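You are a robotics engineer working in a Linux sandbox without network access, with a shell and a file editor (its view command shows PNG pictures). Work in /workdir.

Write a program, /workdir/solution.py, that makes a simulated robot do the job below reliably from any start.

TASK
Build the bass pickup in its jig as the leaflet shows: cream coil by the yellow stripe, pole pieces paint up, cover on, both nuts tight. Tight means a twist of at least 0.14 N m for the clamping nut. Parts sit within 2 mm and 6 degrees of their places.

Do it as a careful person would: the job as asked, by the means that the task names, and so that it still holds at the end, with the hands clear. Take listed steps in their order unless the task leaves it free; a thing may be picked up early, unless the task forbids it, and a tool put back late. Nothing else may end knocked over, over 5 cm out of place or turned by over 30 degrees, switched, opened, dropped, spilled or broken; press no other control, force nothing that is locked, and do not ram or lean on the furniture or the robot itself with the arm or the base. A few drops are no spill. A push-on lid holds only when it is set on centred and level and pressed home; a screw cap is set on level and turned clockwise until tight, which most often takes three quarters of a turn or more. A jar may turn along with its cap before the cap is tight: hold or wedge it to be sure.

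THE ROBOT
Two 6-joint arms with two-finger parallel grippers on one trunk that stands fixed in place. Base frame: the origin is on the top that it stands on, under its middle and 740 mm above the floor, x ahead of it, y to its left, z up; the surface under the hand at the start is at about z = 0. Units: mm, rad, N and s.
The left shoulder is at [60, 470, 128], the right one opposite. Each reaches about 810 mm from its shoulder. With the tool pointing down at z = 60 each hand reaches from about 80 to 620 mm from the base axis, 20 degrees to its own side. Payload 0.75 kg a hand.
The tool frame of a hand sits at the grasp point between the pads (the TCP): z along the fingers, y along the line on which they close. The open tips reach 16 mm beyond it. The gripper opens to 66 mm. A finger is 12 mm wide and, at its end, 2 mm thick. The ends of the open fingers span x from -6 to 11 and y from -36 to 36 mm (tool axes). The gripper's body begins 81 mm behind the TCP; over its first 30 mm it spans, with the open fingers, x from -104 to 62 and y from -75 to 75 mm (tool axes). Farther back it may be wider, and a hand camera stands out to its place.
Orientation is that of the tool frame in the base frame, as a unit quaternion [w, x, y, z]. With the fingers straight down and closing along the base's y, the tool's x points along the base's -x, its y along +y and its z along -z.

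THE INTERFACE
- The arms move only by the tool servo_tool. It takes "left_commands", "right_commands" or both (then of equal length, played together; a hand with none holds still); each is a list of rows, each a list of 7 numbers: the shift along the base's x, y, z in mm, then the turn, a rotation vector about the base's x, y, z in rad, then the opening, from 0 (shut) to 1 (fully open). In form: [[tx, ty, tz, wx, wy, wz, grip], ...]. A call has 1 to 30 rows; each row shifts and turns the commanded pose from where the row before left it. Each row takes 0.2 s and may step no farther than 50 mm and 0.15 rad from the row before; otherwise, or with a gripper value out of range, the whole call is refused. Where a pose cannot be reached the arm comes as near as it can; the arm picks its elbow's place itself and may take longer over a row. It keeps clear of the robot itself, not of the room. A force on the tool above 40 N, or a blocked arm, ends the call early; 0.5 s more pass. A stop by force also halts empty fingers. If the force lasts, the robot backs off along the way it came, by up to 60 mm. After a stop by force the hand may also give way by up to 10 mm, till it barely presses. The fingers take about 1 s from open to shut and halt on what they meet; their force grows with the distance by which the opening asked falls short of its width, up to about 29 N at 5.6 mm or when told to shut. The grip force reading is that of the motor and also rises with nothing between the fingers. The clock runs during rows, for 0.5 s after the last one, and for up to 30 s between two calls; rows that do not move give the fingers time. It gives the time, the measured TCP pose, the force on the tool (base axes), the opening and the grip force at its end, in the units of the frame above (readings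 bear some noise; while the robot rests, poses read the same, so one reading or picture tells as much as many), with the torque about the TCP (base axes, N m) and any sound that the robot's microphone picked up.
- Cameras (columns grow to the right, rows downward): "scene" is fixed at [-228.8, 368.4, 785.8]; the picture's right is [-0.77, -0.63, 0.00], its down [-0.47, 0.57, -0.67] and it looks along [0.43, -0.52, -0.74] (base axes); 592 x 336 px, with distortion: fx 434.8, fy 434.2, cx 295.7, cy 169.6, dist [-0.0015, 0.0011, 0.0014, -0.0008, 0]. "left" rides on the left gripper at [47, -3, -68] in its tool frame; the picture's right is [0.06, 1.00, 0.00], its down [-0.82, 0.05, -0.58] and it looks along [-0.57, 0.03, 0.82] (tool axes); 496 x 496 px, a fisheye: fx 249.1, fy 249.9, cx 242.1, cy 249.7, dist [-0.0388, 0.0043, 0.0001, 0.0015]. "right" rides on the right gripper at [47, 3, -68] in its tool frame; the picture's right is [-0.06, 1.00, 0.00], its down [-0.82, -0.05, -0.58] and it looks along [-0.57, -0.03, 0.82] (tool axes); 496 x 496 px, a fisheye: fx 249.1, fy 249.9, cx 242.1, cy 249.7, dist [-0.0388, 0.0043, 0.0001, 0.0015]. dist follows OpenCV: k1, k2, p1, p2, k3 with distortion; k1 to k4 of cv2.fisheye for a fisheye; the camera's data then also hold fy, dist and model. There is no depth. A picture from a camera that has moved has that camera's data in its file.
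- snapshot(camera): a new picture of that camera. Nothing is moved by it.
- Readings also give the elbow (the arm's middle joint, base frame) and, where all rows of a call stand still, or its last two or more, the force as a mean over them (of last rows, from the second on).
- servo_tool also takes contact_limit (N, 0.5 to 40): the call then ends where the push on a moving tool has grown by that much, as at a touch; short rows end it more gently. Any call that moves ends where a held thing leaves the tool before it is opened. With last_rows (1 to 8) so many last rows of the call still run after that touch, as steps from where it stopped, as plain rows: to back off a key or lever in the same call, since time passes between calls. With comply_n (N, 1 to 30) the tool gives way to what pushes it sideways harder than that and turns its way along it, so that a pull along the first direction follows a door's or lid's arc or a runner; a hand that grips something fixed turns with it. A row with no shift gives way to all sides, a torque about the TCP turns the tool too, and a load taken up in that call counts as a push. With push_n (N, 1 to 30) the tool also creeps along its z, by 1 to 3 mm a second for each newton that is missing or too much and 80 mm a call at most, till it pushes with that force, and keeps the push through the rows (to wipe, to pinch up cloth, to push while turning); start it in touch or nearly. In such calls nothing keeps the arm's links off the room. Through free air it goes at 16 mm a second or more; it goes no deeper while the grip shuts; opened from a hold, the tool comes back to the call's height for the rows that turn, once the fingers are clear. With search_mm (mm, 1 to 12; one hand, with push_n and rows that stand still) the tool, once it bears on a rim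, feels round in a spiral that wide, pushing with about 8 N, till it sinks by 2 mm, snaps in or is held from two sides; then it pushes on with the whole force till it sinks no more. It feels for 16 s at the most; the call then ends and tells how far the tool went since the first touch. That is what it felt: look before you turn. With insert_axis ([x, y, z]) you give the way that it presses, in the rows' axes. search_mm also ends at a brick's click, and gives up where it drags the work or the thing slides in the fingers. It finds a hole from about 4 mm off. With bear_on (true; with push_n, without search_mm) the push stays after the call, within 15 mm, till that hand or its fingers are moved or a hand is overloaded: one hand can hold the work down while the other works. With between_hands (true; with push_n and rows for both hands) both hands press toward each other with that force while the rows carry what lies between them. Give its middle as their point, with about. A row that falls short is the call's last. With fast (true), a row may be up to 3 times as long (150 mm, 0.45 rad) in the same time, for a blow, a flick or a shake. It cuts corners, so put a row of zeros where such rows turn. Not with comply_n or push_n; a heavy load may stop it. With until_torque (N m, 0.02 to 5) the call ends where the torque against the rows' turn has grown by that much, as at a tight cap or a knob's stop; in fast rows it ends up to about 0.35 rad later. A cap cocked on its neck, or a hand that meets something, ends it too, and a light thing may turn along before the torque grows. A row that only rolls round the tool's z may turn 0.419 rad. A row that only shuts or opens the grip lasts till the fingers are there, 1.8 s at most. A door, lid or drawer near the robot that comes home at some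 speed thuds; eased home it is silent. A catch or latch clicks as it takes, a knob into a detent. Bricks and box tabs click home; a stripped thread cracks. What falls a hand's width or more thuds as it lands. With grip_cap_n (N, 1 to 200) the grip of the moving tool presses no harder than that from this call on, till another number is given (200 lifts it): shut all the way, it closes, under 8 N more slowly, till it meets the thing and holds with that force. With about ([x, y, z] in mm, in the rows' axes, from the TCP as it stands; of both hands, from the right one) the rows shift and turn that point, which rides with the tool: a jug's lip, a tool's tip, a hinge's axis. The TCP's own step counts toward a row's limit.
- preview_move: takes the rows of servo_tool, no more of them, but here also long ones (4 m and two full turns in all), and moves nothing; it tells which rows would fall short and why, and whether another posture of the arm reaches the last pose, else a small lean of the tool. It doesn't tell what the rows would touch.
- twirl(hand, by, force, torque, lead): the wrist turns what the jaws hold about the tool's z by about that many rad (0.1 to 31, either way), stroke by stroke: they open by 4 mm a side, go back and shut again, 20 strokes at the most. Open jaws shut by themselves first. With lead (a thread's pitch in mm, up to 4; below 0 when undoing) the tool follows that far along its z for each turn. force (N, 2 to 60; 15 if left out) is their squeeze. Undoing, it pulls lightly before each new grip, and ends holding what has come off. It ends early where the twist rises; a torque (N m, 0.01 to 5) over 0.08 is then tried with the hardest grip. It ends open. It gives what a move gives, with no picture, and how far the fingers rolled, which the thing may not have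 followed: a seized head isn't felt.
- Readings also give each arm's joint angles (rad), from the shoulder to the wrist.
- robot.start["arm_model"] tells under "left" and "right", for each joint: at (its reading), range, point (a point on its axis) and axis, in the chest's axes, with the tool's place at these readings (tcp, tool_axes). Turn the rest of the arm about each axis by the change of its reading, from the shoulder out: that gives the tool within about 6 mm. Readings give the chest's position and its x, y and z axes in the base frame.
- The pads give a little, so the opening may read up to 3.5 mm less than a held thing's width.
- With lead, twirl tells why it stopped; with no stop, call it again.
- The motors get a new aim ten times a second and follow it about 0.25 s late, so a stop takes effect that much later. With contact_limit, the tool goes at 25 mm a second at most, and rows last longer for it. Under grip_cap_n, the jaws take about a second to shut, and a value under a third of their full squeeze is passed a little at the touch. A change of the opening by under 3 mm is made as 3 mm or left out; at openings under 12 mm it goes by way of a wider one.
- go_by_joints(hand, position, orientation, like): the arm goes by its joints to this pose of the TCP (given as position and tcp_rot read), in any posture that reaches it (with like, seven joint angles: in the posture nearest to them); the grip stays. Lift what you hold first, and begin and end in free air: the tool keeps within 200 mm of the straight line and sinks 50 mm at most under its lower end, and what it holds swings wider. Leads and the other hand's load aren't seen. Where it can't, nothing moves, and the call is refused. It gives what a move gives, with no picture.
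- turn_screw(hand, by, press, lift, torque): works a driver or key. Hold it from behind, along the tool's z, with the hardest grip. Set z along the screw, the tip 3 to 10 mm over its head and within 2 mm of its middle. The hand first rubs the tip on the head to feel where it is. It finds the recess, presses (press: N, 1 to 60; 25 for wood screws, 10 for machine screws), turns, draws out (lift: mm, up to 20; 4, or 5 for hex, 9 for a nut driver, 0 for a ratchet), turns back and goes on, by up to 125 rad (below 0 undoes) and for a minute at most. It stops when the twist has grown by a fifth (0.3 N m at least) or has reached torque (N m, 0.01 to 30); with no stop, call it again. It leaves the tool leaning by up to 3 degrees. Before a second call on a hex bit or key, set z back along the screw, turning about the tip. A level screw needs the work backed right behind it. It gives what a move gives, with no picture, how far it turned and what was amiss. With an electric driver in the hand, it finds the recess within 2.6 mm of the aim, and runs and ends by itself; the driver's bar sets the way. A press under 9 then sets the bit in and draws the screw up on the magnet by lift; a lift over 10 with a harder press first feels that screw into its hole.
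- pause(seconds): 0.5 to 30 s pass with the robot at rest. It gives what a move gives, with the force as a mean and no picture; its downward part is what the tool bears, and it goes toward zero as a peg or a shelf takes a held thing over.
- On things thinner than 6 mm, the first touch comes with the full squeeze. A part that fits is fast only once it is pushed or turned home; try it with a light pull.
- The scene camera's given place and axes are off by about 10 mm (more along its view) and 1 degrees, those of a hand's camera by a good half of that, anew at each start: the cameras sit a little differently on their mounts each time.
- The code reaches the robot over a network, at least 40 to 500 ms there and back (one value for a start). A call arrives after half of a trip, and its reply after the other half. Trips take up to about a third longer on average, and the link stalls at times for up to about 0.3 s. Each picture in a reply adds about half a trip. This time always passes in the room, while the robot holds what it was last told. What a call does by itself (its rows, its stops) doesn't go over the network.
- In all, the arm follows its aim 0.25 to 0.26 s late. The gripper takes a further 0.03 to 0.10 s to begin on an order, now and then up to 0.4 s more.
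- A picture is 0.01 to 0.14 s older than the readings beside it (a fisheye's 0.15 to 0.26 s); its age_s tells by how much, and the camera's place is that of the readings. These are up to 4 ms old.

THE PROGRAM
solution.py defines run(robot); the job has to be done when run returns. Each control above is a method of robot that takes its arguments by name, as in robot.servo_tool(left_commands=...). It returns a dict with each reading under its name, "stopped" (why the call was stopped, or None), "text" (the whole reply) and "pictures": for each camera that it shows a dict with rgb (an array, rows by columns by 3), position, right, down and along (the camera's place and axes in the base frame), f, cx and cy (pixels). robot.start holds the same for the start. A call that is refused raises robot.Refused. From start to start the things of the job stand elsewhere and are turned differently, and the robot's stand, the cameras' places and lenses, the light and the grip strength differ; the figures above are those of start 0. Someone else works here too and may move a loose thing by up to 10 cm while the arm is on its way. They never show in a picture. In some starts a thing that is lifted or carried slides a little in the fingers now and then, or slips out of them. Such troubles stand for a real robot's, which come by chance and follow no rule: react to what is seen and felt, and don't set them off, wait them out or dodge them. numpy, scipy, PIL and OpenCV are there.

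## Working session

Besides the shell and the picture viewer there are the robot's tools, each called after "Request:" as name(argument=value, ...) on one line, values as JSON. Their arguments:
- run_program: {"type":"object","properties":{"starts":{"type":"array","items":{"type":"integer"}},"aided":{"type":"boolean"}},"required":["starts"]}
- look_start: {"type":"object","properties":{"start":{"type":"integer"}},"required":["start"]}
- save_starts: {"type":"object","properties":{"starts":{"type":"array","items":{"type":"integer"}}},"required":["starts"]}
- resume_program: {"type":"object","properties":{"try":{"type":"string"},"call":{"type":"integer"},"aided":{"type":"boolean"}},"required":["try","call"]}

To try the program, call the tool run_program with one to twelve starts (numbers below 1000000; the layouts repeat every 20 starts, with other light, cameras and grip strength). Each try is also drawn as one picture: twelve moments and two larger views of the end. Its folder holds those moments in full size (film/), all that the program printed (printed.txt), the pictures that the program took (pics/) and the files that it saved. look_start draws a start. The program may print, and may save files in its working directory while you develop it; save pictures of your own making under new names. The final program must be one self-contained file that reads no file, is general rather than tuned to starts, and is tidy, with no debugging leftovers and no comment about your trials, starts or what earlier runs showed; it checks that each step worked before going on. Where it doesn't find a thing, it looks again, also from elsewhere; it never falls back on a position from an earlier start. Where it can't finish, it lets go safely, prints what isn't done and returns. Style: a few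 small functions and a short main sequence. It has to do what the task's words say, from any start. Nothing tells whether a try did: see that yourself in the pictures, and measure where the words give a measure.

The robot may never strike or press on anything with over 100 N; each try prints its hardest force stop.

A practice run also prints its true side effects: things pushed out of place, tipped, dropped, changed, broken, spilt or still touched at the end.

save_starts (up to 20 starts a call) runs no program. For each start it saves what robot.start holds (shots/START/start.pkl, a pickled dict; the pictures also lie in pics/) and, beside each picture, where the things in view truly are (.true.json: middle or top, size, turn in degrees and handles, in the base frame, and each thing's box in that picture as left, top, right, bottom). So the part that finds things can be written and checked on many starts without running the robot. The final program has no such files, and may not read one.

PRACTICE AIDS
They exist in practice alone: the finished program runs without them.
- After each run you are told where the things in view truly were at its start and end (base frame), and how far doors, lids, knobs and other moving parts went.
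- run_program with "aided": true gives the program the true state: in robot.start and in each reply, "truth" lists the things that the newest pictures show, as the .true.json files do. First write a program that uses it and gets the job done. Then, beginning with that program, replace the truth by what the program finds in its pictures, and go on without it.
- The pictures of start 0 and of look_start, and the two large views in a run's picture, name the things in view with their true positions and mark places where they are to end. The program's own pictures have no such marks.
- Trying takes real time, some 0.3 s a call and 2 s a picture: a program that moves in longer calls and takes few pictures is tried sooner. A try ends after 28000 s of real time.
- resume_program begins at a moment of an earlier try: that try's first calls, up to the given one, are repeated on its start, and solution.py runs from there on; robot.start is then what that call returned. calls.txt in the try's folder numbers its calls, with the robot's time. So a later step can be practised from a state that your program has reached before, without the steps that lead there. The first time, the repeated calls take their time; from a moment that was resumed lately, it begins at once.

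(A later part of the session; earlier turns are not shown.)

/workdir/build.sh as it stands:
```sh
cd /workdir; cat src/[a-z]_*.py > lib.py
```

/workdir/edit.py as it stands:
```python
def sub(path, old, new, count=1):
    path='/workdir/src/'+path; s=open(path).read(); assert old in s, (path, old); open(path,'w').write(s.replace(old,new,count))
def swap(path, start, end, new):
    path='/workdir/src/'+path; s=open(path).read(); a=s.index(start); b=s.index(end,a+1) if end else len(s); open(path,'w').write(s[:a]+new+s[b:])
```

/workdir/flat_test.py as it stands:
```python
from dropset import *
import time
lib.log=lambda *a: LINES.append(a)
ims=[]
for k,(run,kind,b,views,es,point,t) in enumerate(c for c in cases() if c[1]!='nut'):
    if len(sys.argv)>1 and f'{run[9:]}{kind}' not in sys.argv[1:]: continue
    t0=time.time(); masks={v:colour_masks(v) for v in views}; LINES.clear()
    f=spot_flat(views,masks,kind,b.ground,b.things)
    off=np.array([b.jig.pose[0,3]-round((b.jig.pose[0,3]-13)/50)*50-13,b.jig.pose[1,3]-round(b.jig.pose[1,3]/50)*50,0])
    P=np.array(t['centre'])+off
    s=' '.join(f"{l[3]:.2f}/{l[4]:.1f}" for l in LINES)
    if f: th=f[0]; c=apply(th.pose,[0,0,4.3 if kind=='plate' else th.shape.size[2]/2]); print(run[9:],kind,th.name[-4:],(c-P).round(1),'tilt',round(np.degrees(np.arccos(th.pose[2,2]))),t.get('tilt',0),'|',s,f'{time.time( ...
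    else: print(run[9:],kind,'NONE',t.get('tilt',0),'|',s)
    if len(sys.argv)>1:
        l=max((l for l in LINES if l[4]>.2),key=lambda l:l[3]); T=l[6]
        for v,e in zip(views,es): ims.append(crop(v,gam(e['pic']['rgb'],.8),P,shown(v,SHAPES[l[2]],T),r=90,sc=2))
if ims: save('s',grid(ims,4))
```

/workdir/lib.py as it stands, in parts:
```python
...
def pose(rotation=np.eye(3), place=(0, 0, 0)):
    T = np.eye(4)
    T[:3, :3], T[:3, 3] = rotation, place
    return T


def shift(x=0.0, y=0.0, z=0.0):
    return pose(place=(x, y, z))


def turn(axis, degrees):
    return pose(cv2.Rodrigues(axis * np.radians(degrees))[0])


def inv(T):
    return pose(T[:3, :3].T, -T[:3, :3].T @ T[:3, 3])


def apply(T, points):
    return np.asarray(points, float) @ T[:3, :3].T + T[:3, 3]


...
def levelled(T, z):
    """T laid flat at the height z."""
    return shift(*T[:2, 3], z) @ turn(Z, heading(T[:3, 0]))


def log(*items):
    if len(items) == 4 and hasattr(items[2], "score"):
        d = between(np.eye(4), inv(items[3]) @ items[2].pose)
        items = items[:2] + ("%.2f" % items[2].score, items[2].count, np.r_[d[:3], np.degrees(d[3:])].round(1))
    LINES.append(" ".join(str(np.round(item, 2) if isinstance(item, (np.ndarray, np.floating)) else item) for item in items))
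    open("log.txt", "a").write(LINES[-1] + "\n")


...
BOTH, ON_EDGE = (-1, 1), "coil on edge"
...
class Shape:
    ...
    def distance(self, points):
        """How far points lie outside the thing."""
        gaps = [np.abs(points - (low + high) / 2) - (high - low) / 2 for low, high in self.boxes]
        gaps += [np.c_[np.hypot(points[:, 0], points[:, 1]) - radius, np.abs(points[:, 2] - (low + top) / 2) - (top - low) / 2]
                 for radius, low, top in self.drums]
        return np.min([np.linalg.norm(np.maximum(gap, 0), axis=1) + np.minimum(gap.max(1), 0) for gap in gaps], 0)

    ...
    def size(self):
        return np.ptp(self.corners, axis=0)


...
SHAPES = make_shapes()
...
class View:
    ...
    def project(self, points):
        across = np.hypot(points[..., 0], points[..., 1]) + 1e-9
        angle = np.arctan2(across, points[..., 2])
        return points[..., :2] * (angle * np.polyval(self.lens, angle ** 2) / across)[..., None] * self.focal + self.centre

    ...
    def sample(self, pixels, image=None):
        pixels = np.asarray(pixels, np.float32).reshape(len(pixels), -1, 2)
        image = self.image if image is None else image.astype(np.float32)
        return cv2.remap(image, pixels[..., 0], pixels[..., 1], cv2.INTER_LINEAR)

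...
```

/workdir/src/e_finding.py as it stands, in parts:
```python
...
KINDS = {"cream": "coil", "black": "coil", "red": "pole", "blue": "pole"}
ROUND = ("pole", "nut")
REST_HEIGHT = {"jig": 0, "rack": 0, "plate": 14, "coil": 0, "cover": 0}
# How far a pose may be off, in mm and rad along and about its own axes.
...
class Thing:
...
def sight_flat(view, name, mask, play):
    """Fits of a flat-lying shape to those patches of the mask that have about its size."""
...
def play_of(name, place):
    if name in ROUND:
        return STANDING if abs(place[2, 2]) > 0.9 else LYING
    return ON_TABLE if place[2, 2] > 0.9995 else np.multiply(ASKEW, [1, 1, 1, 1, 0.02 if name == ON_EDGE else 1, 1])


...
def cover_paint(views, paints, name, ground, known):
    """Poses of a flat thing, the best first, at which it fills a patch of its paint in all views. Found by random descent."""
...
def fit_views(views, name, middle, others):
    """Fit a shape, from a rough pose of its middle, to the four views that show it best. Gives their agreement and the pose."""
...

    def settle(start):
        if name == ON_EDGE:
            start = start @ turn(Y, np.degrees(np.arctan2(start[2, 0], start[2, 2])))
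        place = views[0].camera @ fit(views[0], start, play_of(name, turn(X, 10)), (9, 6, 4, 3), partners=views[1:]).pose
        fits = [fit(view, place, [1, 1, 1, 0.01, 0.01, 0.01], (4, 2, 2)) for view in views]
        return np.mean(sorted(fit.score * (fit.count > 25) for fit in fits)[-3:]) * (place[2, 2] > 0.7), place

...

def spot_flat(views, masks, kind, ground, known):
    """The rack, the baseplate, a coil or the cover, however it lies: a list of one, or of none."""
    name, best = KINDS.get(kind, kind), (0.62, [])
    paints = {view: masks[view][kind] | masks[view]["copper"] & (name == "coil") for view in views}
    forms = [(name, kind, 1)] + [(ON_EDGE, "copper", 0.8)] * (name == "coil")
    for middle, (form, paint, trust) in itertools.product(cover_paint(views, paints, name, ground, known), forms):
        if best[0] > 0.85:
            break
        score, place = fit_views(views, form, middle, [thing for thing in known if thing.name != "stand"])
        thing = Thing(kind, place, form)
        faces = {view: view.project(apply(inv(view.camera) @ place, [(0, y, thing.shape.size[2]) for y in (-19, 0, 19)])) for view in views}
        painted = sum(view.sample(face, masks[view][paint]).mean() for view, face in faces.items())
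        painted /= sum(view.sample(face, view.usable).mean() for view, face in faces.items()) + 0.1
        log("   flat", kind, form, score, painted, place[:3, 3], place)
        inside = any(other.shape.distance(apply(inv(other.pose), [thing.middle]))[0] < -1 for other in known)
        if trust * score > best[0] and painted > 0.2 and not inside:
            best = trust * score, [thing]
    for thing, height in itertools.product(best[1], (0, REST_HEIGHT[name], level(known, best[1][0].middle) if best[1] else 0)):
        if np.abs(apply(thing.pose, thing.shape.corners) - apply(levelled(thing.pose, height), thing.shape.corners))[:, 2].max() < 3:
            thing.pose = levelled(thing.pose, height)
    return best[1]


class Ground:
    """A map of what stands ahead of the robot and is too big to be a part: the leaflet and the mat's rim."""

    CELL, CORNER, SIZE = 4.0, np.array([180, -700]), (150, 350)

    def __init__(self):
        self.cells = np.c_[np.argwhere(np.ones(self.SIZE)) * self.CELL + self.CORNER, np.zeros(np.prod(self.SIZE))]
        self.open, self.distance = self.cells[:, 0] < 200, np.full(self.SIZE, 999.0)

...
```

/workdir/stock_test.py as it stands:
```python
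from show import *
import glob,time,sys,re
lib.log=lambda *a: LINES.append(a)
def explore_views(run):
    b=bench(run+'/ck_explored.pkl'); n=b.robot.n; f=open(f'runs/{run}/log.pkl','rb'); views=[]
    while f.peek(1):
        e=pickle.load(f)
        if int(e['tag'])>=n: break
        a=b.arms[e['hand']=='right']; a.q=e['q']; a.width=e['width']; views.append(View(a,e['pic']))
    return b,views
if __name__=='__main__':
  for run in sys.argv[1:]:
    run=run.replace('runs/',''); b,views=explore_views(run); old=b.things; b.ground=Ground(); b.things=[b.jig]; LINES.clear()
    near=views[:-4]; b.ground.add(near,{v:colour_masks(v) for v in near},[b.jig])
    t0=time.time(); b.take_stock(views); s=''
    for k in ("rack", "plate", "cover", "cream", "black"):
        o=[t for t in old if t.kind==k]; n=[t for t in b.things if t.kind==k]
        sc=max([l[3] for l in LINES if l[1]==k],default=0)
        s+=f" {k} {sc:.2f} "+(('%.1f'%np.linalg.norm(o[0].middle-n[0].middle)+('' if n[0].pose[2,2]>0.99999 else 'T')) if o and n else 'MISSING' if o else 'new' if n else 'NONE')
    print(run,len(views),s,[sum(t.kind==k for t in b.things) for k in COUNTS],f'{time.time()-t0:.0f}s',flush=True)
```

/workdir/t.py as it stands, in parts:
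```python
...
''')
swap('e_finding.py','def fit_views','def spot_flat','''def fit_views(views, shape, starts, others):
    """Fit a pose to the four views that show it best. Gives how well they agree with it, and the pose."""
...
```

```bash
cd /workdir && python - <<'EOF'
from edit import *
swap('e_finding.py','def spot_flat(','class Ground:','''def rough_poses(views, masks, kind, ground, known):
    """Where the middle of a flat thing may be: first by its outline on the bare mat, then by its paint."""
    name, middles = KINDS.get(kind, kind), []
    sights = [sight for view in views for sight in sight_flat(view, name, masks[view]["any"], [8, 8, 2, 0.02, 0.02, 0.2])]
    for view, _, fit in sorted(sights, key=lambda sight: np.linalg.norm(sight.fit.pose[:3, 3]) / sight.fit.score ** 4):
        middle = view.camera @ fit.pose @ shift(z=SHAPES[name].size[2] / 2)
        if all(np.linalg.norm(middle - other) > 15 for other in middles):
            middles.append(middle)
            yield middle
    yield from cover_paint(views, {view: masks[view][kind] | masks[view]["copper"] & (name == "coil") for view in views}, name, ground, known)


def spot_flat(views, masks, kind, ground, known):
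    """The rack, the baseplate, a coil or the cover, however it lies: a list of one, or of none."""
    name, best, found = KINDS.get(kind, kind), 0.62, []
    for middle in rough_poses(views, masks, kind, ground, known):
        for form, paint, trust in [(name, kind, 1)] + [(ON_EDGE, "copper", 0.8)] * (name == "coil"):
            score, place = fit_views(views, form, middle, [thing for thing in known if thing.name != "stand"])
            thing = Thing(kind, place, form)
            faces = {view: view.project(apply(inv(view.camera) @ place, [(0, y, thing.shape.size[2]) for y in (-19, 0, 19)])) for view in views}
            painted = sum(view.sample(face, masks[view][paint]).mean() for view, face in faces.items())
            painted /= sum(view.sample(face, view.usable).mean() for view, face in faces.items()) + 0.1
            log("   flat", kind, form, score, painted, place[:3, 3], place)
            inside = any(other.shape.distance(apply(inv(other.pose), [thing.middle]))[0] < -1 for other in known)
            if trust * score > best and painted > 0.2 and not inside:
                best, found = trust * score, [thing]
        if best > 0.82:
            break
    for thing, height in itertools.product(found, (0, REST_HEIGHT[name])):
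        if np.abs(apply(thing.pose - levelled(thing.pose, height), thing.shape.corners)[:, 2]).max() < 5.5:
            thing.pose = levelled(thing.pose, height)
    return found


''')
EOF
sh build.sh; export OMP_NUM_THREADS=1 OPENBLAS_NUM_THREADS=1; (python stock_test.py runs/049_* runs/050_start{0,1,3,4} > tmp/a.txt &) ; python stock_test.py runs/048_* runs/050_start6 runs/042_start*; sleep 15; cat tmp/a.txt
```

```text
048_start10 21  rack 1.00 0.5 plate 0.92 0.2 cover 0.98 0.5 cream 1.00 0.2 black 0.98 0.9 [4, 4, 2] 13s
048_start11 29  rack 1.00 0.9 plate 0.95 1.2 cover 0.98 0.2 cream 1.00 1.9 black 1.00 1.0 [4, 4, 2] 16s
048_start12 24  rack 1.00 0.6 plate 0.93 1.2 cover 0.98 1.0 cream 1.00 1.0 black 0.87 2.5 [4, 4, 2] 13s
048_start13 24  rack 0.99 new plate 0.90 0.1 cover 0.96 3.0 cream 0.98 2.6 black 0.99 3.7 [4, 4, 2] 18s
048_start14 24  rack 0.99 0.3 plate 0.94 1.4 cover 0.96 0.4 cream 1.00 0.5 black 1.00 5.1T [4, 4, 2] 13s
048_start16 24  rack 1.00 0.1 plate 0.94 0.8 cover 0.99 0.7 cream 1.00 0.2 black 0.94 0.6 [4, 4, 2] 15s
048_start18 21  rack 0.99 0.5 plate 0.95 0.2 cover 1.00 0.2 cream 1.00 0.7 black 0.94 0.6 [4, 4, 2] 12s
048_start46 24  rack 0.97 0.5 plate 0.94 0.2 cover 0.98 1.2 cream 1.00 0.1 black 0.95 1.8 [4, 4, 2] 14s
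048_start5 22  rack 0.99 0.5 plate 0.91 0.3 cover 0.99 1.8 cream 1.00 1.0 black 1.00 0.6 [4, 4, 2] 12s
048_start7 29  rack 0.93 0.2 plate 0.92 1.5 cover 0.96 0.7 cream 1.00 0.7 black 0.75 5.7T [4, 4, 2] 18s
048_start8 34  rack 0.99 0.9 plate 0.92 0.6 cover 0.98 0.4 cream 1.00 0.3 black 0.87 0.1 [4, 4, 2] 19s
048_start9 24  rack 0.99 0.5 plate 0.95 0.1 cover 1.00 1.0 cream 1.00 0.1 black 1.00 0.6 [4, 4, 2] 12s
050_start6 24  rack 0.97 0.7 plate 0.93 0.6 cover 0.98 1.1 cream 1.00 0.1 black 0.96 2.2 [4, 4, 2] 14s
042_start0 24  rack 0.99 0.6 plate 0.94 0.1 cover 0.99 0.5 cream 1.00 2.1 black 1.00 0.9 [4, 4, 2] 17s
042_start3 20  rack 0.98 0.3 plate 0.93 0.9 cover 0.99 0.0 cream 1.00 1.2 black 1.00 1.9 [4, 4, 2] 14s
042_start4 24  rack 0.98 1.8 plate 0.95 0.3 cover 0.99 0.9 cream 1.00 0.3 black 0.68 6.2T [4, 4, 2] 21s
042_start6 24  rack 0.97 0.6 plate 0.93 0.4 cover 0.97 1.1 cream 1.00 0.4 black 0.96 0.4 [4, 4, 2] 17s
049_start10 21  rack 1.00 0.2 plate 0.92 0.1 cover 1.00 0.6 cream 1.00 0.4 black 0.88 0.7 [4, 4, 2] 13s
049_start11 29  rack 1.00 5.7 plate 0.95 0.8 cover 0.97 0.4 cream 1.00 1.7 black 0.90 1.2 [4, 4, 2] 15s
049_start13 24  rack 0.99 new plate 0.90 0.1 cover 0.92 1.7 cream 0.99 2.6 black 1.00 1.6 [4, 4, 2] 15s
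049_start14 24  rack 0.99 0.4 plate 0.94 0.1 cover 0.98 0.2 cream 1.00 0.7 black 1.00 4.4T [4, 4, 2] 15s
049_start15 24  rack 0.99 new plate 0.91 0.2 cover 0.93 1.3 cream 0.99 0.4 black 0.83 2.4 [4, 4, 2] 15s
049_start17 24  rack 0.98 1.0 plate 0.94 0.8 cover 0.97 1.4 cream 1.00 0.5 black 0.91 2.8 [4, 4, 2] 14s
049_start19 24  rack 0.98 2.0 plate 0.93 1.0 cover 0.92 1.9 cream 1.00 0.2 black 0.89 0.4 [4, 4, 2] 13s
049_start21 24  rack 0.97 0.4 plate 0.96 0.4 cover 0.99 0.5 cream 1.00 0.3 black 0.97 0.8 [4, 4, 2] 13s
049_start22 24  rack 1.00 0.2 plate 0.92 0.6 cover 1.00 0.2 cream 1.00 1.1 black 1.00 1.1 [4, 4, 2] 14s
049_start40 24  rack 0.98 0.4 plate 0.94 0.2 cover 0.99 0.6 cream 1.00 0.7 black 0.89 0.9 [4, 4, 2] 15s
049_start5 22  rack 0.98 0.7 plate 0.91 0.2 cover 0.99 0.3 cream 1.00 1.1 black 1.00 0.9 [4, 4, 2] 12s
049_start9 24  rack 0.98 0.4 plate 0.95 0.4 cover 1.00 1.0 cream 1.00 0.1 black 0.95 0.9 [4, 4, 2] 12s
050_start0 24  rack 0.99 0.5 plate 0.94 0.4 cover 0.99 0.6 cream 1.00 2.4 black 1.00 0.8 [4, 4, 2] 14s
050_start1 24  rack 0.97 0.3 plate 0.91 0.6 cover 0.98 0.9 cream 0.98 1.5 black 0.95 1.0 [4, 4, 2] 16s
050_start3 20  rack 0.98 0.4 plate 0.91 1.0 cover 0.99 0.2 cream 1.00 1.1 black 1.00 1.2 [4, 4, 2] 13s
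050_start4 24  rack 0.97 1.5 plate 0.94 0.7 cover 0.98 0.6 cream 1.00 0.3 black 0.77 5.9T [4, 4, 2] 20s
```

```bash
cd /workdir && python - <<'EOF'
from edit import *
swap('e_finding.py','    def settle(start):','def rough_poses(','''    def settle(start, play):
        if name == ON_EDGE:
            start = start @ turn(Y, np.degrees(np.arctan2(start[2, 0], start[2, 2])))
        place = views[0].camera @ fit(views[0], start, play, (9, 6, 4, 3), partners=views[1:]).pose
        fits = [fit(view, place, [1, 1, 1, 0.01, 0.01, 0.01], (4, 2, 2)) for view in views]
        return np.mean(sorted(fit.score * (fit.count > 25) for fit in fits)[-3:]) * (place[2, 2] > 0.7), place

    shape, height = SHAPES[name], REST_HEIGHT[name]
    views, foot = sorted(views, key=shown, reverse=True)[:4], middle @ shift(z=-shape.size[2] / 2)
    flat, place = settle(levelled(foot, height), [8, 8, 0.05, 0.001, 0.001, 0.2])
    best, play = (flat + 0.12, levelled(place, height)), play_of(name, turn(X, 10))
    nudges = [nudge for way in BOTH for nudge in (shift(y=10 * way), shift(y=19 * way), shift(z=7 * way), turn(Y, 15 * way))]
    for start in (foot, levelled(foot, foot[2, 3])):
        best = max(best, settle(start, play), key=lambda choice: choice[0])
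    for nudge in nudges * 2:
        if 0.35 < best[0] < 0.9:
            best = max(best, settle(best[1] @ nudge, play), key=lambda choice: choice[0])
    return best


''')
swap('e_finding.py','def spot_flat(','class Ground:','''def painted(views, masks, paint, thing):
    """The share of the views in which the middle of a thing's top has this colour."""
    face = apply(thing.pose, [(0, y, thing.shape.size[2]) for y in (-19, 0, 19)])
    shares = [[view.sample(view.project(apply(inv(view.camera), face)), mask).mean() for mask in (masks[view][paint], view.usable)]
              for view in views]
    coloured, usable = np.sum(shares, 0)
    return coloured / (usable + 0.1)


def spot_flat(views, masks, kind, ground, known):
    """The rack, the baseplate, a coil or the cover, however it lies: a list of one, or of none."""
    name, best, found = KINDS.get(kind, kind), 0.66, []
    for form, paint in [(name, kind)] + [(ON_EDGE, "copper")] * (name == "coil"):
        for middle in rough_poses(views, masks, kind, ground, known):
            score, place = fit_views(views, form, middle, [thing for thing in known if thing.name != "stand"])
            thing = Thing(kind, place, form)
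            inside = any(other.shape.distance(apply(inv(other.pose), [thing.middle]))[0] < -1 for other in known)
            log("   flat", kind, form, score, painted(views, masks, paint, thing), place[:3, 3], place)
            if score > best and painted(views, masks, paint, thing) > 0.2 and not inside:
                best, found = score, [thing]
            if best > 0.85:
                break
        if found:
            break
    return found


''')
sub('e_finding.py','"coil": 0, "cover": 0}','"coil": 0, ON_EDGE: 0, "cover": 0}')
EOF
sh build.sh; export OMP_NUM_THREADS=1 OPENBLAS_NUM_THREADS=1; (python flat_test.py | cut -c1-90 > tmp/b.txt;  python stock_test.py runs/049_* > tmp/a.txt) & python stock_test.py runs/048_* runs/050_start4 runs/042_start4; wait; cat tmp/a.txt tmp/b.txt
```

```text
048_start10 21  rack 1.12 0.3 plate 1.05 0.2 cover 1.10 0.2 cream 1.11 0.4 black 1.01 0.1 [4, 4, 2] 17s
048_start11 29  rack 1.12 1.4 plate 1.06 1.1 cover 1.10 0.1 cream 1.12 1.1 black 1.00 0.8 [4, 4, 2] 18s
048_start12 24  rack 1.12 0.6 plate 1.05 0.7 cover 1.10 0.9 cream 1.12 0.3 black 0.98 2.8 [4, 4, 2] 12s
048_start13 24  rack 1.11 new plate 1.02 0.1 cover 1.08 3.2 cream 1.12 1.9 black 1.01 0.3 [4, 4, 2] 13s
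048_start14 24  rack 1.11 0.3 plate 1.06 1.4 cover 1.09 0.2 cream 1.12 0.7 black 1.00 0.2 [4, 4, 2] 10s
048_start16 24  rack 1.12 0.3 plate 1.06 0.8 cover 1.10 0.6 cream 1.12 0.3 black 1.06 0.1 [4, 4, 2] 13s
048_start18 21  rack 1.11 0.4 plate 1.07 0.1 cover 1.12 0.3 cream 1.12 0.3 black 1.06 0.4 [4, 4, 2] 10s
048_start46 24  rack 1.09 0.5 plate 1.06 0.2 cover 1.10 1.5 cream 1.12 0.2 black 1.08 1.8 [4, 4, 2] 11s
048_start5 22  rack 1.11 0.1 plate 1.03 0.2 cover 1.11 1.7 cream 1.12 0.9 black 1.05 1.0 [4, 4, 2] 10s
048_start7 29  rack 1.05 0.1 plate 1.03 1.2 cover 1.08 0.4 cream 1.11 0.1 black 0.89 1.0 [4, 4, 2] 13s
048_start8 34  rack 1.11 1.0 plate 1.04 0.7 cover 1.10 0.4 cream 1.12 0.6 black 0.99 0.2 [4, 4, 2] 17s
048_start9 24  rack 1.10 0.2 plate 1.06 0.1 cover 1.12 1.0 cream 1.12 0.1 black 1.07 0.1 [4, 4, 2] 11s
050_start4 24  rack 1.09 1.1 plate 1.05 0.6 cover 1.10 0.6 cream 1.12 0.2 black 0.90 0.2 [4, 4, 2] 11s
042_start4 24  rack 1.10 1.8 plate 1.07 0.3 cover 1.11 1.2 cream 1.12 0.1 black 0.90 0.5 [4, 4, 2] 10s
049_start10 21  rack 1.12 0.2 plate 1.04 0.1 cover 1.12 0.5 cream 1.12 0.3 black 1.00 0.4 [4, 4, 2] 10s
049_start11 29  rack 1.12 5.9 plate 1.06 0.7 cover 1.10 0.5 cream 1.12 1.6 black 1.02 1.0 [4, 4, 2] 12s
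049_start13 24  rack 1.11 new plate 1.02 0.1 cover 1.05 1.8 cream 1.12 2.1 black 1.01 1.3 [4, 4, 2] 12s
049_start14 24  rack 1.11 0.3 plate 1.06 0.1 cover 1.09 0.2 cream 1.12 0.6 black 1.00 0.1 [4, 4, 2] 10s
049_start15 24  rack 1.11 new plate 1.03 0.2 cover 1.05 1.3 cream 1.12 0.3 black 0.99 2.3 [4, 4, 2] 11s
049_start17 24  rack 1.10 1.0 plate 1.06 0.8 cover 1.09 1.4 cream 1.12 0.4 black 1.02 2.2 [4, 4, 2] 11s
049_start19 24  rack 1.10 2.2 plate 1.05 1.2 cover 1.05 2.3 cream 1.12 0.1 black 1.01 0.6 [4, 4, 2] 10s
049_start21 24  rack 1.09 0.6 plate 1.08 0.5 cover 1.11 0.7 cream 1.12 0.3 black 1.09 0.9 [4, 4, 2] 12s
049_start22 24  rack 1.12 0.3 plate 1.03 0.6 cover 1.12 0.2 cream 1.12 0.9 black 1.00 2.7 [4, 4, 2] 12s
049_start40 24  rack 1.10 0.4 plate 1.06 0.2 cover 1.11 0.4 cream 1.12 0.2 black 1.00 0.6 [4, 4, 2] 12s
049_start5 22  rack 1.11 0.4 plate 1.03 0.2 cover 1.12 0.3 cream 1.12 0.9 black 1.08 1.3 [4, 4, 2] 11s
049_start9 24  rack 1.11 0.1 plate 1.08 0.2 cover 1.12 1.0 cream 1.12 0.0 black 1.08 0.3 [4, 4, 2] 10s
0 cream coil [ 0.   1.1 -0. ] tilt 0 180 | 1.12/1.0 0.9s
0 black coil [-0.4  0.1  0. ] tilt 0 180 | 0.12/0.0 1.06/0.9 1.1s
0 cover over [-0.   0.  -0.7] tilt 8 8 | 1.00/1.0 0.9s
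1 cream edge [ 0.3 -0.5 -0.2] tilt 0 90 | 0.45/0.0 0.32/0.0 0.24/0.1 0.48/0.2 0.51/0.0 0.9
1 black coil [ 0.  -1.1  0. ] tilt 0 180 | 1.00/1.0 0.6s
1 cover over [ 0.2 -0.6 -0.4] tilt 0 0 | 1.12/1.0 0.7s
12 plate late [ 0.8 -0.6 -0.5] tilt 15 15 | 0.92/1.0 0.7s
12 cream coil [ 0.7  0.4 -0.2] tilt 16 17 | 0.12/0.0 1.00/1.0 0.8s
12 black coil [ 1.8 -0.6  0. ] tilt 0 0 | 1.06/1.0 0.7s
12 cover over [ 1.4 -0.9 -0.4] tilt 0 0 | 1.11/1.0 0.7s
13 cream coil [-0.5 -0.4  0.5] tilt 4 4 | 0.96/0.4 0.8s
13 black coil [-0.8 -0.8  0.3] tilt 6 5 | 0.94/0.9 0.7s
13 cover NONE 180 | 0.57/1.0 0.53/1.0 0.50/1.0 0.31/1.0
15 plate late [-0.4 -0.3 -0.4] tilt 18 18 | 0.91/1.0 1.4s
15 cream coil [-0.4 -0.2  1. ] tilt 1 0 | 0.97/0.0 1.00/1.0 0.9s
15 black edge [-1.  -0.4  0. ] tilt 0 90 | 0.43/0.0 0.34/1.0 0.12/1.0 0.37/0.1 1.08/0.8 4.
15 cover over [-0.9 -0.3 -0.4] tilt 0 0 | 1.10/1.0 0.8s
17 cover over [ 0.2  1.4 -0.2] tilt 3 3 | 0.90/1.0 2.0s
3 cream edge [-0.2  0.3 -0.5] tilt 0 90 | 0.43/0.1 0.12/1.0 0.12/1.0 0.12/1.0 1.00/1.0 2.7
3 black coil [ 0.3 -0.5  0. ] tilt 0 180 | 0.97/1.0 0.6s
3 cover over [ 0.2 -0.2  0.3] tilt 18 18 | 0.91/1.0 0.7s
4 cream coil [-0.1  1.2  0. ] tilt 0 0 | 1.12/0.5 0.5s
4 black edge [ 1.1 -1.5  0.6] tilt 15 87 | 1.00/0.0 0.49/0.0 0.28/0.9 0.33/0.8 0.20/0.8 0.
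4 cover over [-0.3  0.8 -0.3] tilt 33 33 | 0.98/1.0 1.0s
6 plate late [-0.4 -1.8 -0. ] tilt 17 18 | 0.93/0.8 0.7s
6 cream edge [-2.3 -2.3  1.8] tilt 8 106 | 0.43/0.5 0.46/0.1 0.45/0.0 0.50/0.1 0.32/0.3 0.
6 black coil [-1.1 -0.3 -0. ] tilt 0 0 | 1.05/0.9 0.5s
6 cover over [-1.   0.6  0.5] tilt 20 20 | 0.81/1.0 0.81/1.0 0.31/1.0 0.31/0.9 2.9s
7 black coil [-0.7  0.7  0. ] tilt 0 180 | 0.12/0.0 1.04/1.0 0.5s
7 cover NONE 0 | 0.45/0.8 0.44/0.9 0.25/1.0 0.32/1.0
8 cover over [-0.1 -1.  -0.4] tilt 16 16 | 0.95/1.0 0.5s
9 plate late [-0.4 -0.1 -0.1] tilt 30 30 | 0.94/1.0 0.8s
9 cream edge [ 0.1  0.7 -0.1] tilt 0 90 | 0.12/0.0 0.58/0.0 0.59/0.0 0.12/0.2 0.21/0.4 0.5
9 black edge [ 0.7 -0.2 -0.8] tilt 1 90 | 0.42/0.0 0.28/1.0 0.28/1.0 0.30/0.6 1.00/1.0 2.0
9 cover over [ 0.2 -0.3  0.4] tilt 39 39 | 0.83/1.0 0.22/0.9 0.21/0.9 0.36/1.0 2.5s
```

```bash
cd /workdir && python - <<'EOF'
from edit import *
swap('e_finding.py','    flat, place = settle(levelled','def rough_poses(','''    flat, place = settle(levelled(foot, height), [8, 8, 0.05, 0.001, 0.001, 0.2])
    play = play_of(name, turn(X, 10))
    best = max((settle(start, play) for start in (foot, levelled(foot, foot[2, 3]))), key=lambda choice: choice[0])
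    nudges = [nudge for way in BOTH for nudge in (shift(y=10 * way), shift(y=19 * way), shift(z=7 * way), turn(Y, 15 * way))]
    for nudge in nudges * 2:
        if 0.3 < best[0] < 0.9 and flat < 0.8:
            best = max(best, settle(best[1] @ nudge, play), key=lambda choice: choice[0])
    return max(best, (flat + 0.12, levelled(place, height)), key=lambda choice: choice[0])


''')
EOF
sh build.sh; python flat_test.py | cut -c1-90 | grep -v "coil .*tilt 0"; cat runs/049_start9/log.txt | tail -90
```

```text
0 cover over [-0.   0.  -0.7] tilt 8 8 | 1.00/1.0 0.6s
1 cream edge [ 0.3 -0.5 -0.2] tilt 0 90 | 0.45/0.0 0.44/0.1 0.24/0.1 0.48/0.2 0.51/0.0 0.9
1 cover over [ 0.2 -0.6 -0.4] tilt 0 0 | 1.12/1.0 0.5s
12 plate late [ 0.8 -0.6 -0.5] tilt 15 15 | 0.92/1.0 0.4s
12 cream coil [ 0.7  0.4 -0.2] tilt 16 17 | 0.12/0.0 1.00/1.0 0.5s
12 cover over [ 1.4 -0.9 -0.4] tilt 0 0 | 1.11/1.0 0.5s
13 cream coil [-0.5 -0.4  0.5] tilt 4 4 | 0.96/0.4 0.5s
13 black coil [-0.8 -0.8  0.3] tilt 6 5 | 0.94/0.9 0.5s
13 cover NONE 180 | 0.57/1.0 0.53/1.0 0.50/1.0 0.37/1.0
15 plate late [-0.4 -0.3 -0.4] tilt 18 18 | 0.91/1.0 0.6s
15 cream coil [-0.4 -0.2  1. ] tilt 1 0 | 0.79/0.0 1.00/1.0 0.6s
15 black edge [-1.  -0.4  0. ] tilt 0 90 | 0.43/0.0 0.34/1.0 0.12/1.0 0.37/0.1 1.08/0.8 1.
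15 cover over [-0.9 -0.3 -0.4] tilt 0 0 | 1.10/1.0 0.5s
17 cover over [ 0.2  1.4 -0.2] tilt 3 3 | 0.90/1.0 1.5s
3 cream edge [-0.2  0.3 -0.5] tilt 0 90 | 0.43/0.1 0.12/1.0 0.12/1.0 0.12/1.0 1.00/1.0 2.2
3 cover over [ 0.2 -0.2  0.3] tilt 18 18 | 0.91/1.0 0.6s
4 black edge [ 1.1 -1.5  0.6] tilt 15 87 | 1.00/0.0 0.49/0.0 0.28/0.9 0.33/0.8 0.20/0.8 0.
4 cover over [-0.3  0.8 -0.3] tilt 33 33 | 0.98/1.0 0.9s
6 plate late [-0.4 -1.8 -0. ] tilt 17 18 | 0.93/0.8 0.6s
6 cream edge [-2.3 -2.3  1.8] tilt 8 106 | 0.43/0.5 0.49/0.0 0.48/0.0 0.50/0.0 0.32/0.3 0.
6 cover over [-1.   0.6  0.5] tilt 20 20 | 0.81/1.0 0.81/1.0 0.31/1.0 0.39/0.9 3.8s
7 cover over [ 0.  -0.6 -0.2] tilt 0 0 | 0.97/1.0 0.6s
8 cover over [-0.1 -1.  -0.4] tilt 16 16 | 0.95/1.0 0.5s
9 plate late [-0.4 -0.1 -0.1] tilt 30 30 | 0.94/1.0 0.8s
9 cream edge [ 0.1  0.7 -0.1] tilt 0 90 | 0.12/0.0 0.58/0.0 0.57/0.0 0.12/0.2 0.21/0.4 0.5
9 black edge [ 0.7 -0.2 -0.8] tilt 1 90 | 0.42/0.0 0.28/1.0 0.28/1.0 0.30/0.6 1.00/1.0 2.1
9 cover over [ 0.2 -0.3  0.4] tilt 39 39 | 0.83/1.0 0.22/0.9 0.21/0.9 0.36/1.0 1.9s
  dip [-0.67  0.23 -3.08] [-1.5  4.2  2.2]
  lower -1.6 [0.7  0.08 0.77]
  lower -2.5 [0.7  0.08 0.58]
  stroke 5.4 [156.21  62.62  70.82] 0.07 21.4 False [-1.4, 6.8, 1.7]
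  stroke 10.8 [156.74  62.09  71.08] 0.06 21.4 False [-2.1, 3.9, 5.6]
  stroke 16.2 [156.11  62.6   71.41] 0.0 21.4 False [-2.1, 5.1, 7.5]
  stroke 21.6 [155.9   62.81  68.94] 0.05 21.4 False [-1.4, 4.6, 4.0]
  stroke 27.0 [156.52  62.1   68.64] 0.04 21.4 False [-2.9, 9.6, -0.2]
[113] seated nut 0.87 48 [-0.1 -0.4  0.7  0.  -0.  -0. ]
   off [0.15 0.39 0.7 ] jig 0.66 77 0.89
checkpoint s13 call 753
  stroke 5.4 [156.45  62.3   69.38] -0.01 21.4 False [-1.5, 2.7, 5.6]
  stroke 10.8 [156.84  61.99  68.33] 0.09 21.4 False [0.6, 0.2, 0.3]
STOP left [156.49  61.64  70.09] stopped in row 3 (left hand): the torque grew by the amount asked; the commanded pose is now the measured one
  stroke 10.8 [156.49  61.76  70.25] 0.06 21.4 True [1.4, -6.2, -10.8]
     0.11 [ 0.08 -0.08  0.23] 21.8
     0.14 [ 0.29 -0.34  0.63] 21.8
     0.13 [ 0.35 -0.09  1.31] 21.8
     0.15 [ 0.25 -0.41  1.77] 21.8
     0.16 [ 0.11 -0.91  1.93] 21.8
     0.15 [-0.08 -1.03  2.08] 21.8
     0.11 [-0.27 -1.2   2.04] 21.8
     0.17 [-0.87 -1.19  2.57] 22.4
  nip [0.   0.11 0.14 0.13 0.15 0.16 0.15 0.11 0.17] [155.79  61.84  73.87] 22.4
     -0.08 [-7.61 -1.14  0.74] 16.7
  nip [ 0.   -0.08] [146.67  60.15  73.54] 16.7
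STOP left [156.61  62.14  68.7 ] stopped in row 3 (left hand): the torque grew by the amount asked; the commanded pose is now the measured one
  stroke 0.1 [156.6   62.1   68.93] -0.02 21.4 True [-1.5, 2.5, 3.5]
     0.17 [-0.04 -0.22  1.02] 21.8
     0.12 [-0.65 -1.3   2.05] 22.1
STOP left [155.11  58.38  79.09] stopped in row 3 (left hand): the held thing left the tool; the commanded pose is now the measured one
  nip [0.   0.17 0.12] [154.77  58.3   79.07] 0.0
TROUBLE the nut is not on its stud
checkpoint t845 call 845
[114] [115] [116] [117] STOCK 
STOP left [156.3   61.09  70.71] stopped in row 3 (left hand): the torque grew by the amount asked; the commanded pose is now the measured one
  stroke 0.0 [156.2   60.8   71.56] 0.04 21.4 True [0.1, -0.4, 5.1]
     0.15 [-0.04 -0.87  1.19] 22.1
     0.12 [-1.01 -2.34  1.93] 22.4
     0.02 [-3.76 -5.43  3.24] 19.7
  nip [0.   0.15 0.12 0.02] [152.86  57.08  73.7 ] 19.7
TROUBLE the nut is not on its stud
checkpoint t886 call 886
[118] [119] [120] [121] STOCK 
STOP left [156.59  61.76  70.8 ] stopped in row 3 (left hand): the torque grew by the amount asked; the commanded pose is now the measured one
  stroke 0.0 [156.65  61.95  71.21] 0.05 21.8 True [-2.2, 6.0, -4.4]
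     0.16 [-0.11 -0.3   0.5 ] 22.1
     0.1 [-0.66 -1.48  1.74] 22.8
     0.02 [-2.73 -3.58  3.06] 21.4
  nip [0.   0.16 0.1  0.02] [153.83  58.67  73.72] 21.4
TROUBLE the nut is not on its stud
checkpoint t933 call 933
[122] [123] [124] [125] STOCK 
STOP left [156.54  61.93  70.47] stopped in row 3 (left hand): the torque grew by the amount asked; the commanded pose is now the measured one
  stroke 0.1 [156.59  61.85  70.86] 0.14 21.8 True [0.4, -1.3, 1.6]
     0.17 [ 0.01 -0.64 -0.27] 22.1
     0.09 [-0.78 -1.55  0.77] 22.4
     -0.04 [-2.49 -2.99  2.18] 21.8
  nip [ 0.    0.17  0.09 -0.04] [153.92  58.69  71.84] 21.8
TROUBLE the nut is not on its stud
checkpoint t974 call 974
[126] [127] [128] [129] STOCK 
[130] [131] [132] [133] [134] [135] [136] [137] [138] [139] [140] [141] [142] [143] STOCK 
STOP left [156.65  62.95  70.63] stopped in row 2 (left hand): the torque grew by the amount asked; the commanded pose is now the measured one
  stroke 0.0 [156.68  62.95  70.8 ] 0.11 21.4 True [0.9, -3.8, 0.3]
     0.25 [-0.12 -0.4   0.28] 22.1
     0.17 [-0.36 -1.48  1.07] 22.4
     0.02 [-2.3  -3.07  2.22] 21.8
  nip [0.   0.25 0.17 0.02] [154.22  58.96  72.74] 21.8
TROUBLE the nut is not on its stud
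checkpoint t1063 call 1063
[144] [145] [146] [147] STOCK 
[148] [149] [150] [151] [152] [153] [154] [155] [156] [157] [158] [159] [160] [161] STOCK 
STOP left [156.6   62.16  69.85] stopped in row 3 (left hand): the torque grew by the amount asked; the commanded pose is now the measured one
  stroke 0.0 [156.66  62.22  70.13] 0.12 21.4 True [0.2, -1.9, 4.6]
     0.17 [-0.24 -0.36  0.64] 22.1
     0.13 [-0.84 -1.75  1.98] 22.8
     0.03 [-3.11 -4.23  2.92] 20.7
  nip [0.   0.17 0.13 0.03] [153.64  58.39  73.82] 20.7
TROUBLE the nut is not on its stud
checkpoint t1158 call 1158
[162] [163] [164] [165] STOCK 
[166] [167] [168] [169] [170] [171] [172] [173] [174] [175] [176] [177] [178] [179] STOCK 
STOP left [156.83  62.63  70.27] stopped in row 2 (left hand): the torque grew by the amount asked; the commanded pose is now the measured one
  stroke 0.0 [156.81  62.62  70.72] 0.09 21.4 True [-0.6, 3.9, -12.2]
     0.19 [-0.07 -0.35  0.61] 22.1
     0.17 [-0.78 -1.65  1.95] 22.4
     0.01 [-3.43 -4.68  2.78] 20.1
  nip [0.   0.19 0.17 0.01] [153.39  57.64  73.7 ] 20.1
TROUBLE the nut is not on its stud
```

```bash
cd /workdir && ls runs/049_start9 | head -40; tail -5 runs/049_start9/printed.txt; tail -3 runs/049_start9/calls.txt; for r in 5 11 14 15 21 22 40; do echo == $r; grep -h "nip\|stroke.*True" runs/049_start$r/log.txt | cut -c1-130; done
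```

```text
calls.txt
ck_explored.pkl
ck_s0.pkl
ck_s1.pkl
ck_s10.pkl
ck_s11.pkl
ck_s12.pkl
ck_s13.pkl
ck_s2.pkl
ck_s3.pkl
ck_s4.pkl
ck_s5.pkl
ck_s6.pkl
ck_s7.pkl
ck_s8.pkl
ck_s9.pkl
ck_t1063.pkl
ck_t1158.pkl
ck_t845.pkl
ck_t886.pkl
ck_t933.pkl
ck_t974.pkl
film
film.png
log.pkl
log.txt
pics
printed.txt
solution.py
T nut 933 the nut is not on its stud
T nut 974 the nut is not on its stud
T nut 1063 the nut is not on its stud
T nut 1158 the nut is not on its stud
Stopped because the nut is not on its stud. Not done: tighten nut, tighten nut
1261 2154.2 s servo_tool
1262 2155.9 s servo_tool
1263 2160.5 s servo_tool
== 5
  stroke 11.0 [158.23  11.92  69.75] 0.02 21.4 True [-1.8, -5.4, -0.4]
  nip [0.   0.11 0.16 0.16 0.19 0.21 0.19 0.25] [160.75  11.92  72.99] 22.3
  nip [ 0.    0.06 -0.01 -0.22  0.04  0.22] [159.09  11.88  76.64] 21.6
  stroke 10.5 [ 161.79 -113.82   68.64] 0.06 21.4 True [-0.5, -0.7, 0.0]
  nip [0.   0.12 0.18 0.24 0.27 0.25 0.24 0.11] [ 160.25 -109.6    72.  ] 21.1
  nip [0.   0.07 0.   0.11 0.26 0.28 0.34] [ 160.07 -111.35   71.38] 22.3
== 11
  stroke 11.3 [312.63  59.62  69.13] 0.07 21.1 True [-1.4, 0.7, -0.2]
  nip [0.   0.07 0.08 0.11 0.17 0.1  0.16 0.17 0.15] [313.78  61.23  71.14] 21.5
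  nip [ 0.    0.21  0.17  0.18  0.21  0.22 -0.01] [310.51  64.08  70.05] 21.8
  nip [ 0.   -0.09 -0.1   0.23  0.27  0.25  0.12  0.01] [314.29  65.88  71.43] 21.1
  stroke 10.5 [312.91 -64.83  68.47] 0.02 21.5 True [-5.2, -6.9, -10.4]
  nip [0.   0.17 0.25 0.28 0.38] [312.34 -64.18  70.16] 21.8
  nip [ 0.    0.12 -0.03  0.13  0.39] [312.32 -63.81  70.55] 21.5
== 14
  stroke 11.0 [214.64 114.36  70.1 ] 0.06 21.5 True [1.9, -3.8, 0.0]
  nip [0.   0.1  0.09 0.2  0.15 0.19 0.11 0.24 0.25] [215.07 114.88  72.02] 21.5
  nip [0.   0.05 0.   0.03 0.03 0.09 0.4 ] [213.54 114.92  70.47] 21.8
  stroke 10.4 [215.24 -11.29  69.4 ] -0.04 21.2 True [0.8, 1.5, -1.2]
  nip [ 0.    0.3   0.27  0.22  0.12 -0.01  0.21  0.33] [214.22  -9.74  70.78] 21.5
  nip [0.   0.38] [214.3  -10.58  75.68] 21.5
== 15
  stroke 10.7 [161.25  62.57  69.28] -0.02 21.3 True [-1.6, 2.9, -2.7]
  nip [0.   0.1  0.12 0.1  0.14 0.23 0.2  0.17 0.23] [160.67  62.81  70.03] 21.3
  nip [0.   0.15 0.17 0.16 0.2  0.12] [167.22  59.4   74.94] 18.5
  nip [ 0.   -0.02  0.21  0.21  0.22  0.18  0.13] [165.32  59.82  73.68] 20.3
  stroke 10.6 [161.28 -62.39  68.99] 0.09 21.3 True [0.7, 5.4, 0.1]
  nip [0.   0.23 0.28 0.31] [161.05 -62.38  70.43] 21.3
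  nip [ 0.   -0.08  0.02  0.23  0.31] [160.44 -61.6   71.04] 21.3
== 21
  stroke 11.2 [273.68  11.22  70.22] 0.05 21.6 True [-1.4, -5.0, -1.1]
  nip [0.   0.11 0.04 0.12 0.11 0.21 0.21 0.18 0.17] [274.1    9.82  69.31] 21.8
  nip [ 0.    0.17  0.21  0.16  0.2  -0.01] [274.74   5.36  72.22] 20.2
  nip [ 0.    0.03 -0.1  -0.07  0.24  0.31] [272.59  10.89  72.33] 21.8
  nip [0.   0.28 0.29 0.25] [271.27   8.68  75.06] 22.7
  stroke 10.4 [ 270.65 -116.37   68.52] 0.02 21.2 True [-1.1, -2.2, -0.1]
  nip [0.   0.17 0.25 0.34] [ 270.26 -115.57   69.99] 22.5
  nip [0.   0.14 0.23 0.38] [ 269.5  -114.89   69.64] 21.4
== 22
  stroke 10.3 [158.33  61.86  68.9 ] -0.02 21.2 True [0.2, -3.1, 2.4]
  nip [0.   0.09 0.09 0.09 0.1  0.14 0.1  0.06 0.01] [158.34  61.99  71.36] 22.7
  stroke 0.1 [158.21  60.34  70.24] 0.06 21.2 True [0.2, -1.9, 3.4]
  nip [0.   0.15 0.24 0.23 0.23 0.25 0.23 0.27 0.29] [157.44  61.5   71.55] 22.3
  nip [ 0.    0.12 -0.01  0.   -0.03  0.3   0.27  0.27  0.29] [156.97  62.98  69.25] 22.7
  stroke 10.5 [158.99 -64.41  69.48] 0.03 21.2 True [0.3, 1.9, -0.1]
  nip [0.   0.19 0.2  0.3  0.35] [158.6  -64.01  69.84] 21.6
  nip [ 0.   -0.01  0.07  0.2   0.39] [157.02 -62.3   70.76] 21.2
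== 40
  stroke 10.6 [264.29  13.49  69.15] 0.04 21.4 True [-3.6, -6.5, 1.1]
  nip [0.   0.06 0.12 0.14 0.05 0.14 0.14 0.17 0.17] [264.29  13.    72.65] 21.4
  nip [0.   0.16 0.16 0.23 0.18 0.05] [261.06  19.36  71.27] 18.7
  nip [ 0.   -0.1   0.21  0.21  0.19  0.06] [261.27  19.21  73.05] 18.7
  nip [ 0.   -0.05  0.16  0.26  0.24  0.07] [261.84  17.52  73.12] 20.3
  stroke 10.6 [ 264.7  -113.44   68.74] 0.02 21.4 True [1.5, 3.1, 0.4]
  nip [0.   0.26 0.32] [ 264.69 -113.77   70.66] 21.4
  nip [0.   0.02 0.28 0.35] [ 264.26 -113.55   70.87] 21.4
```

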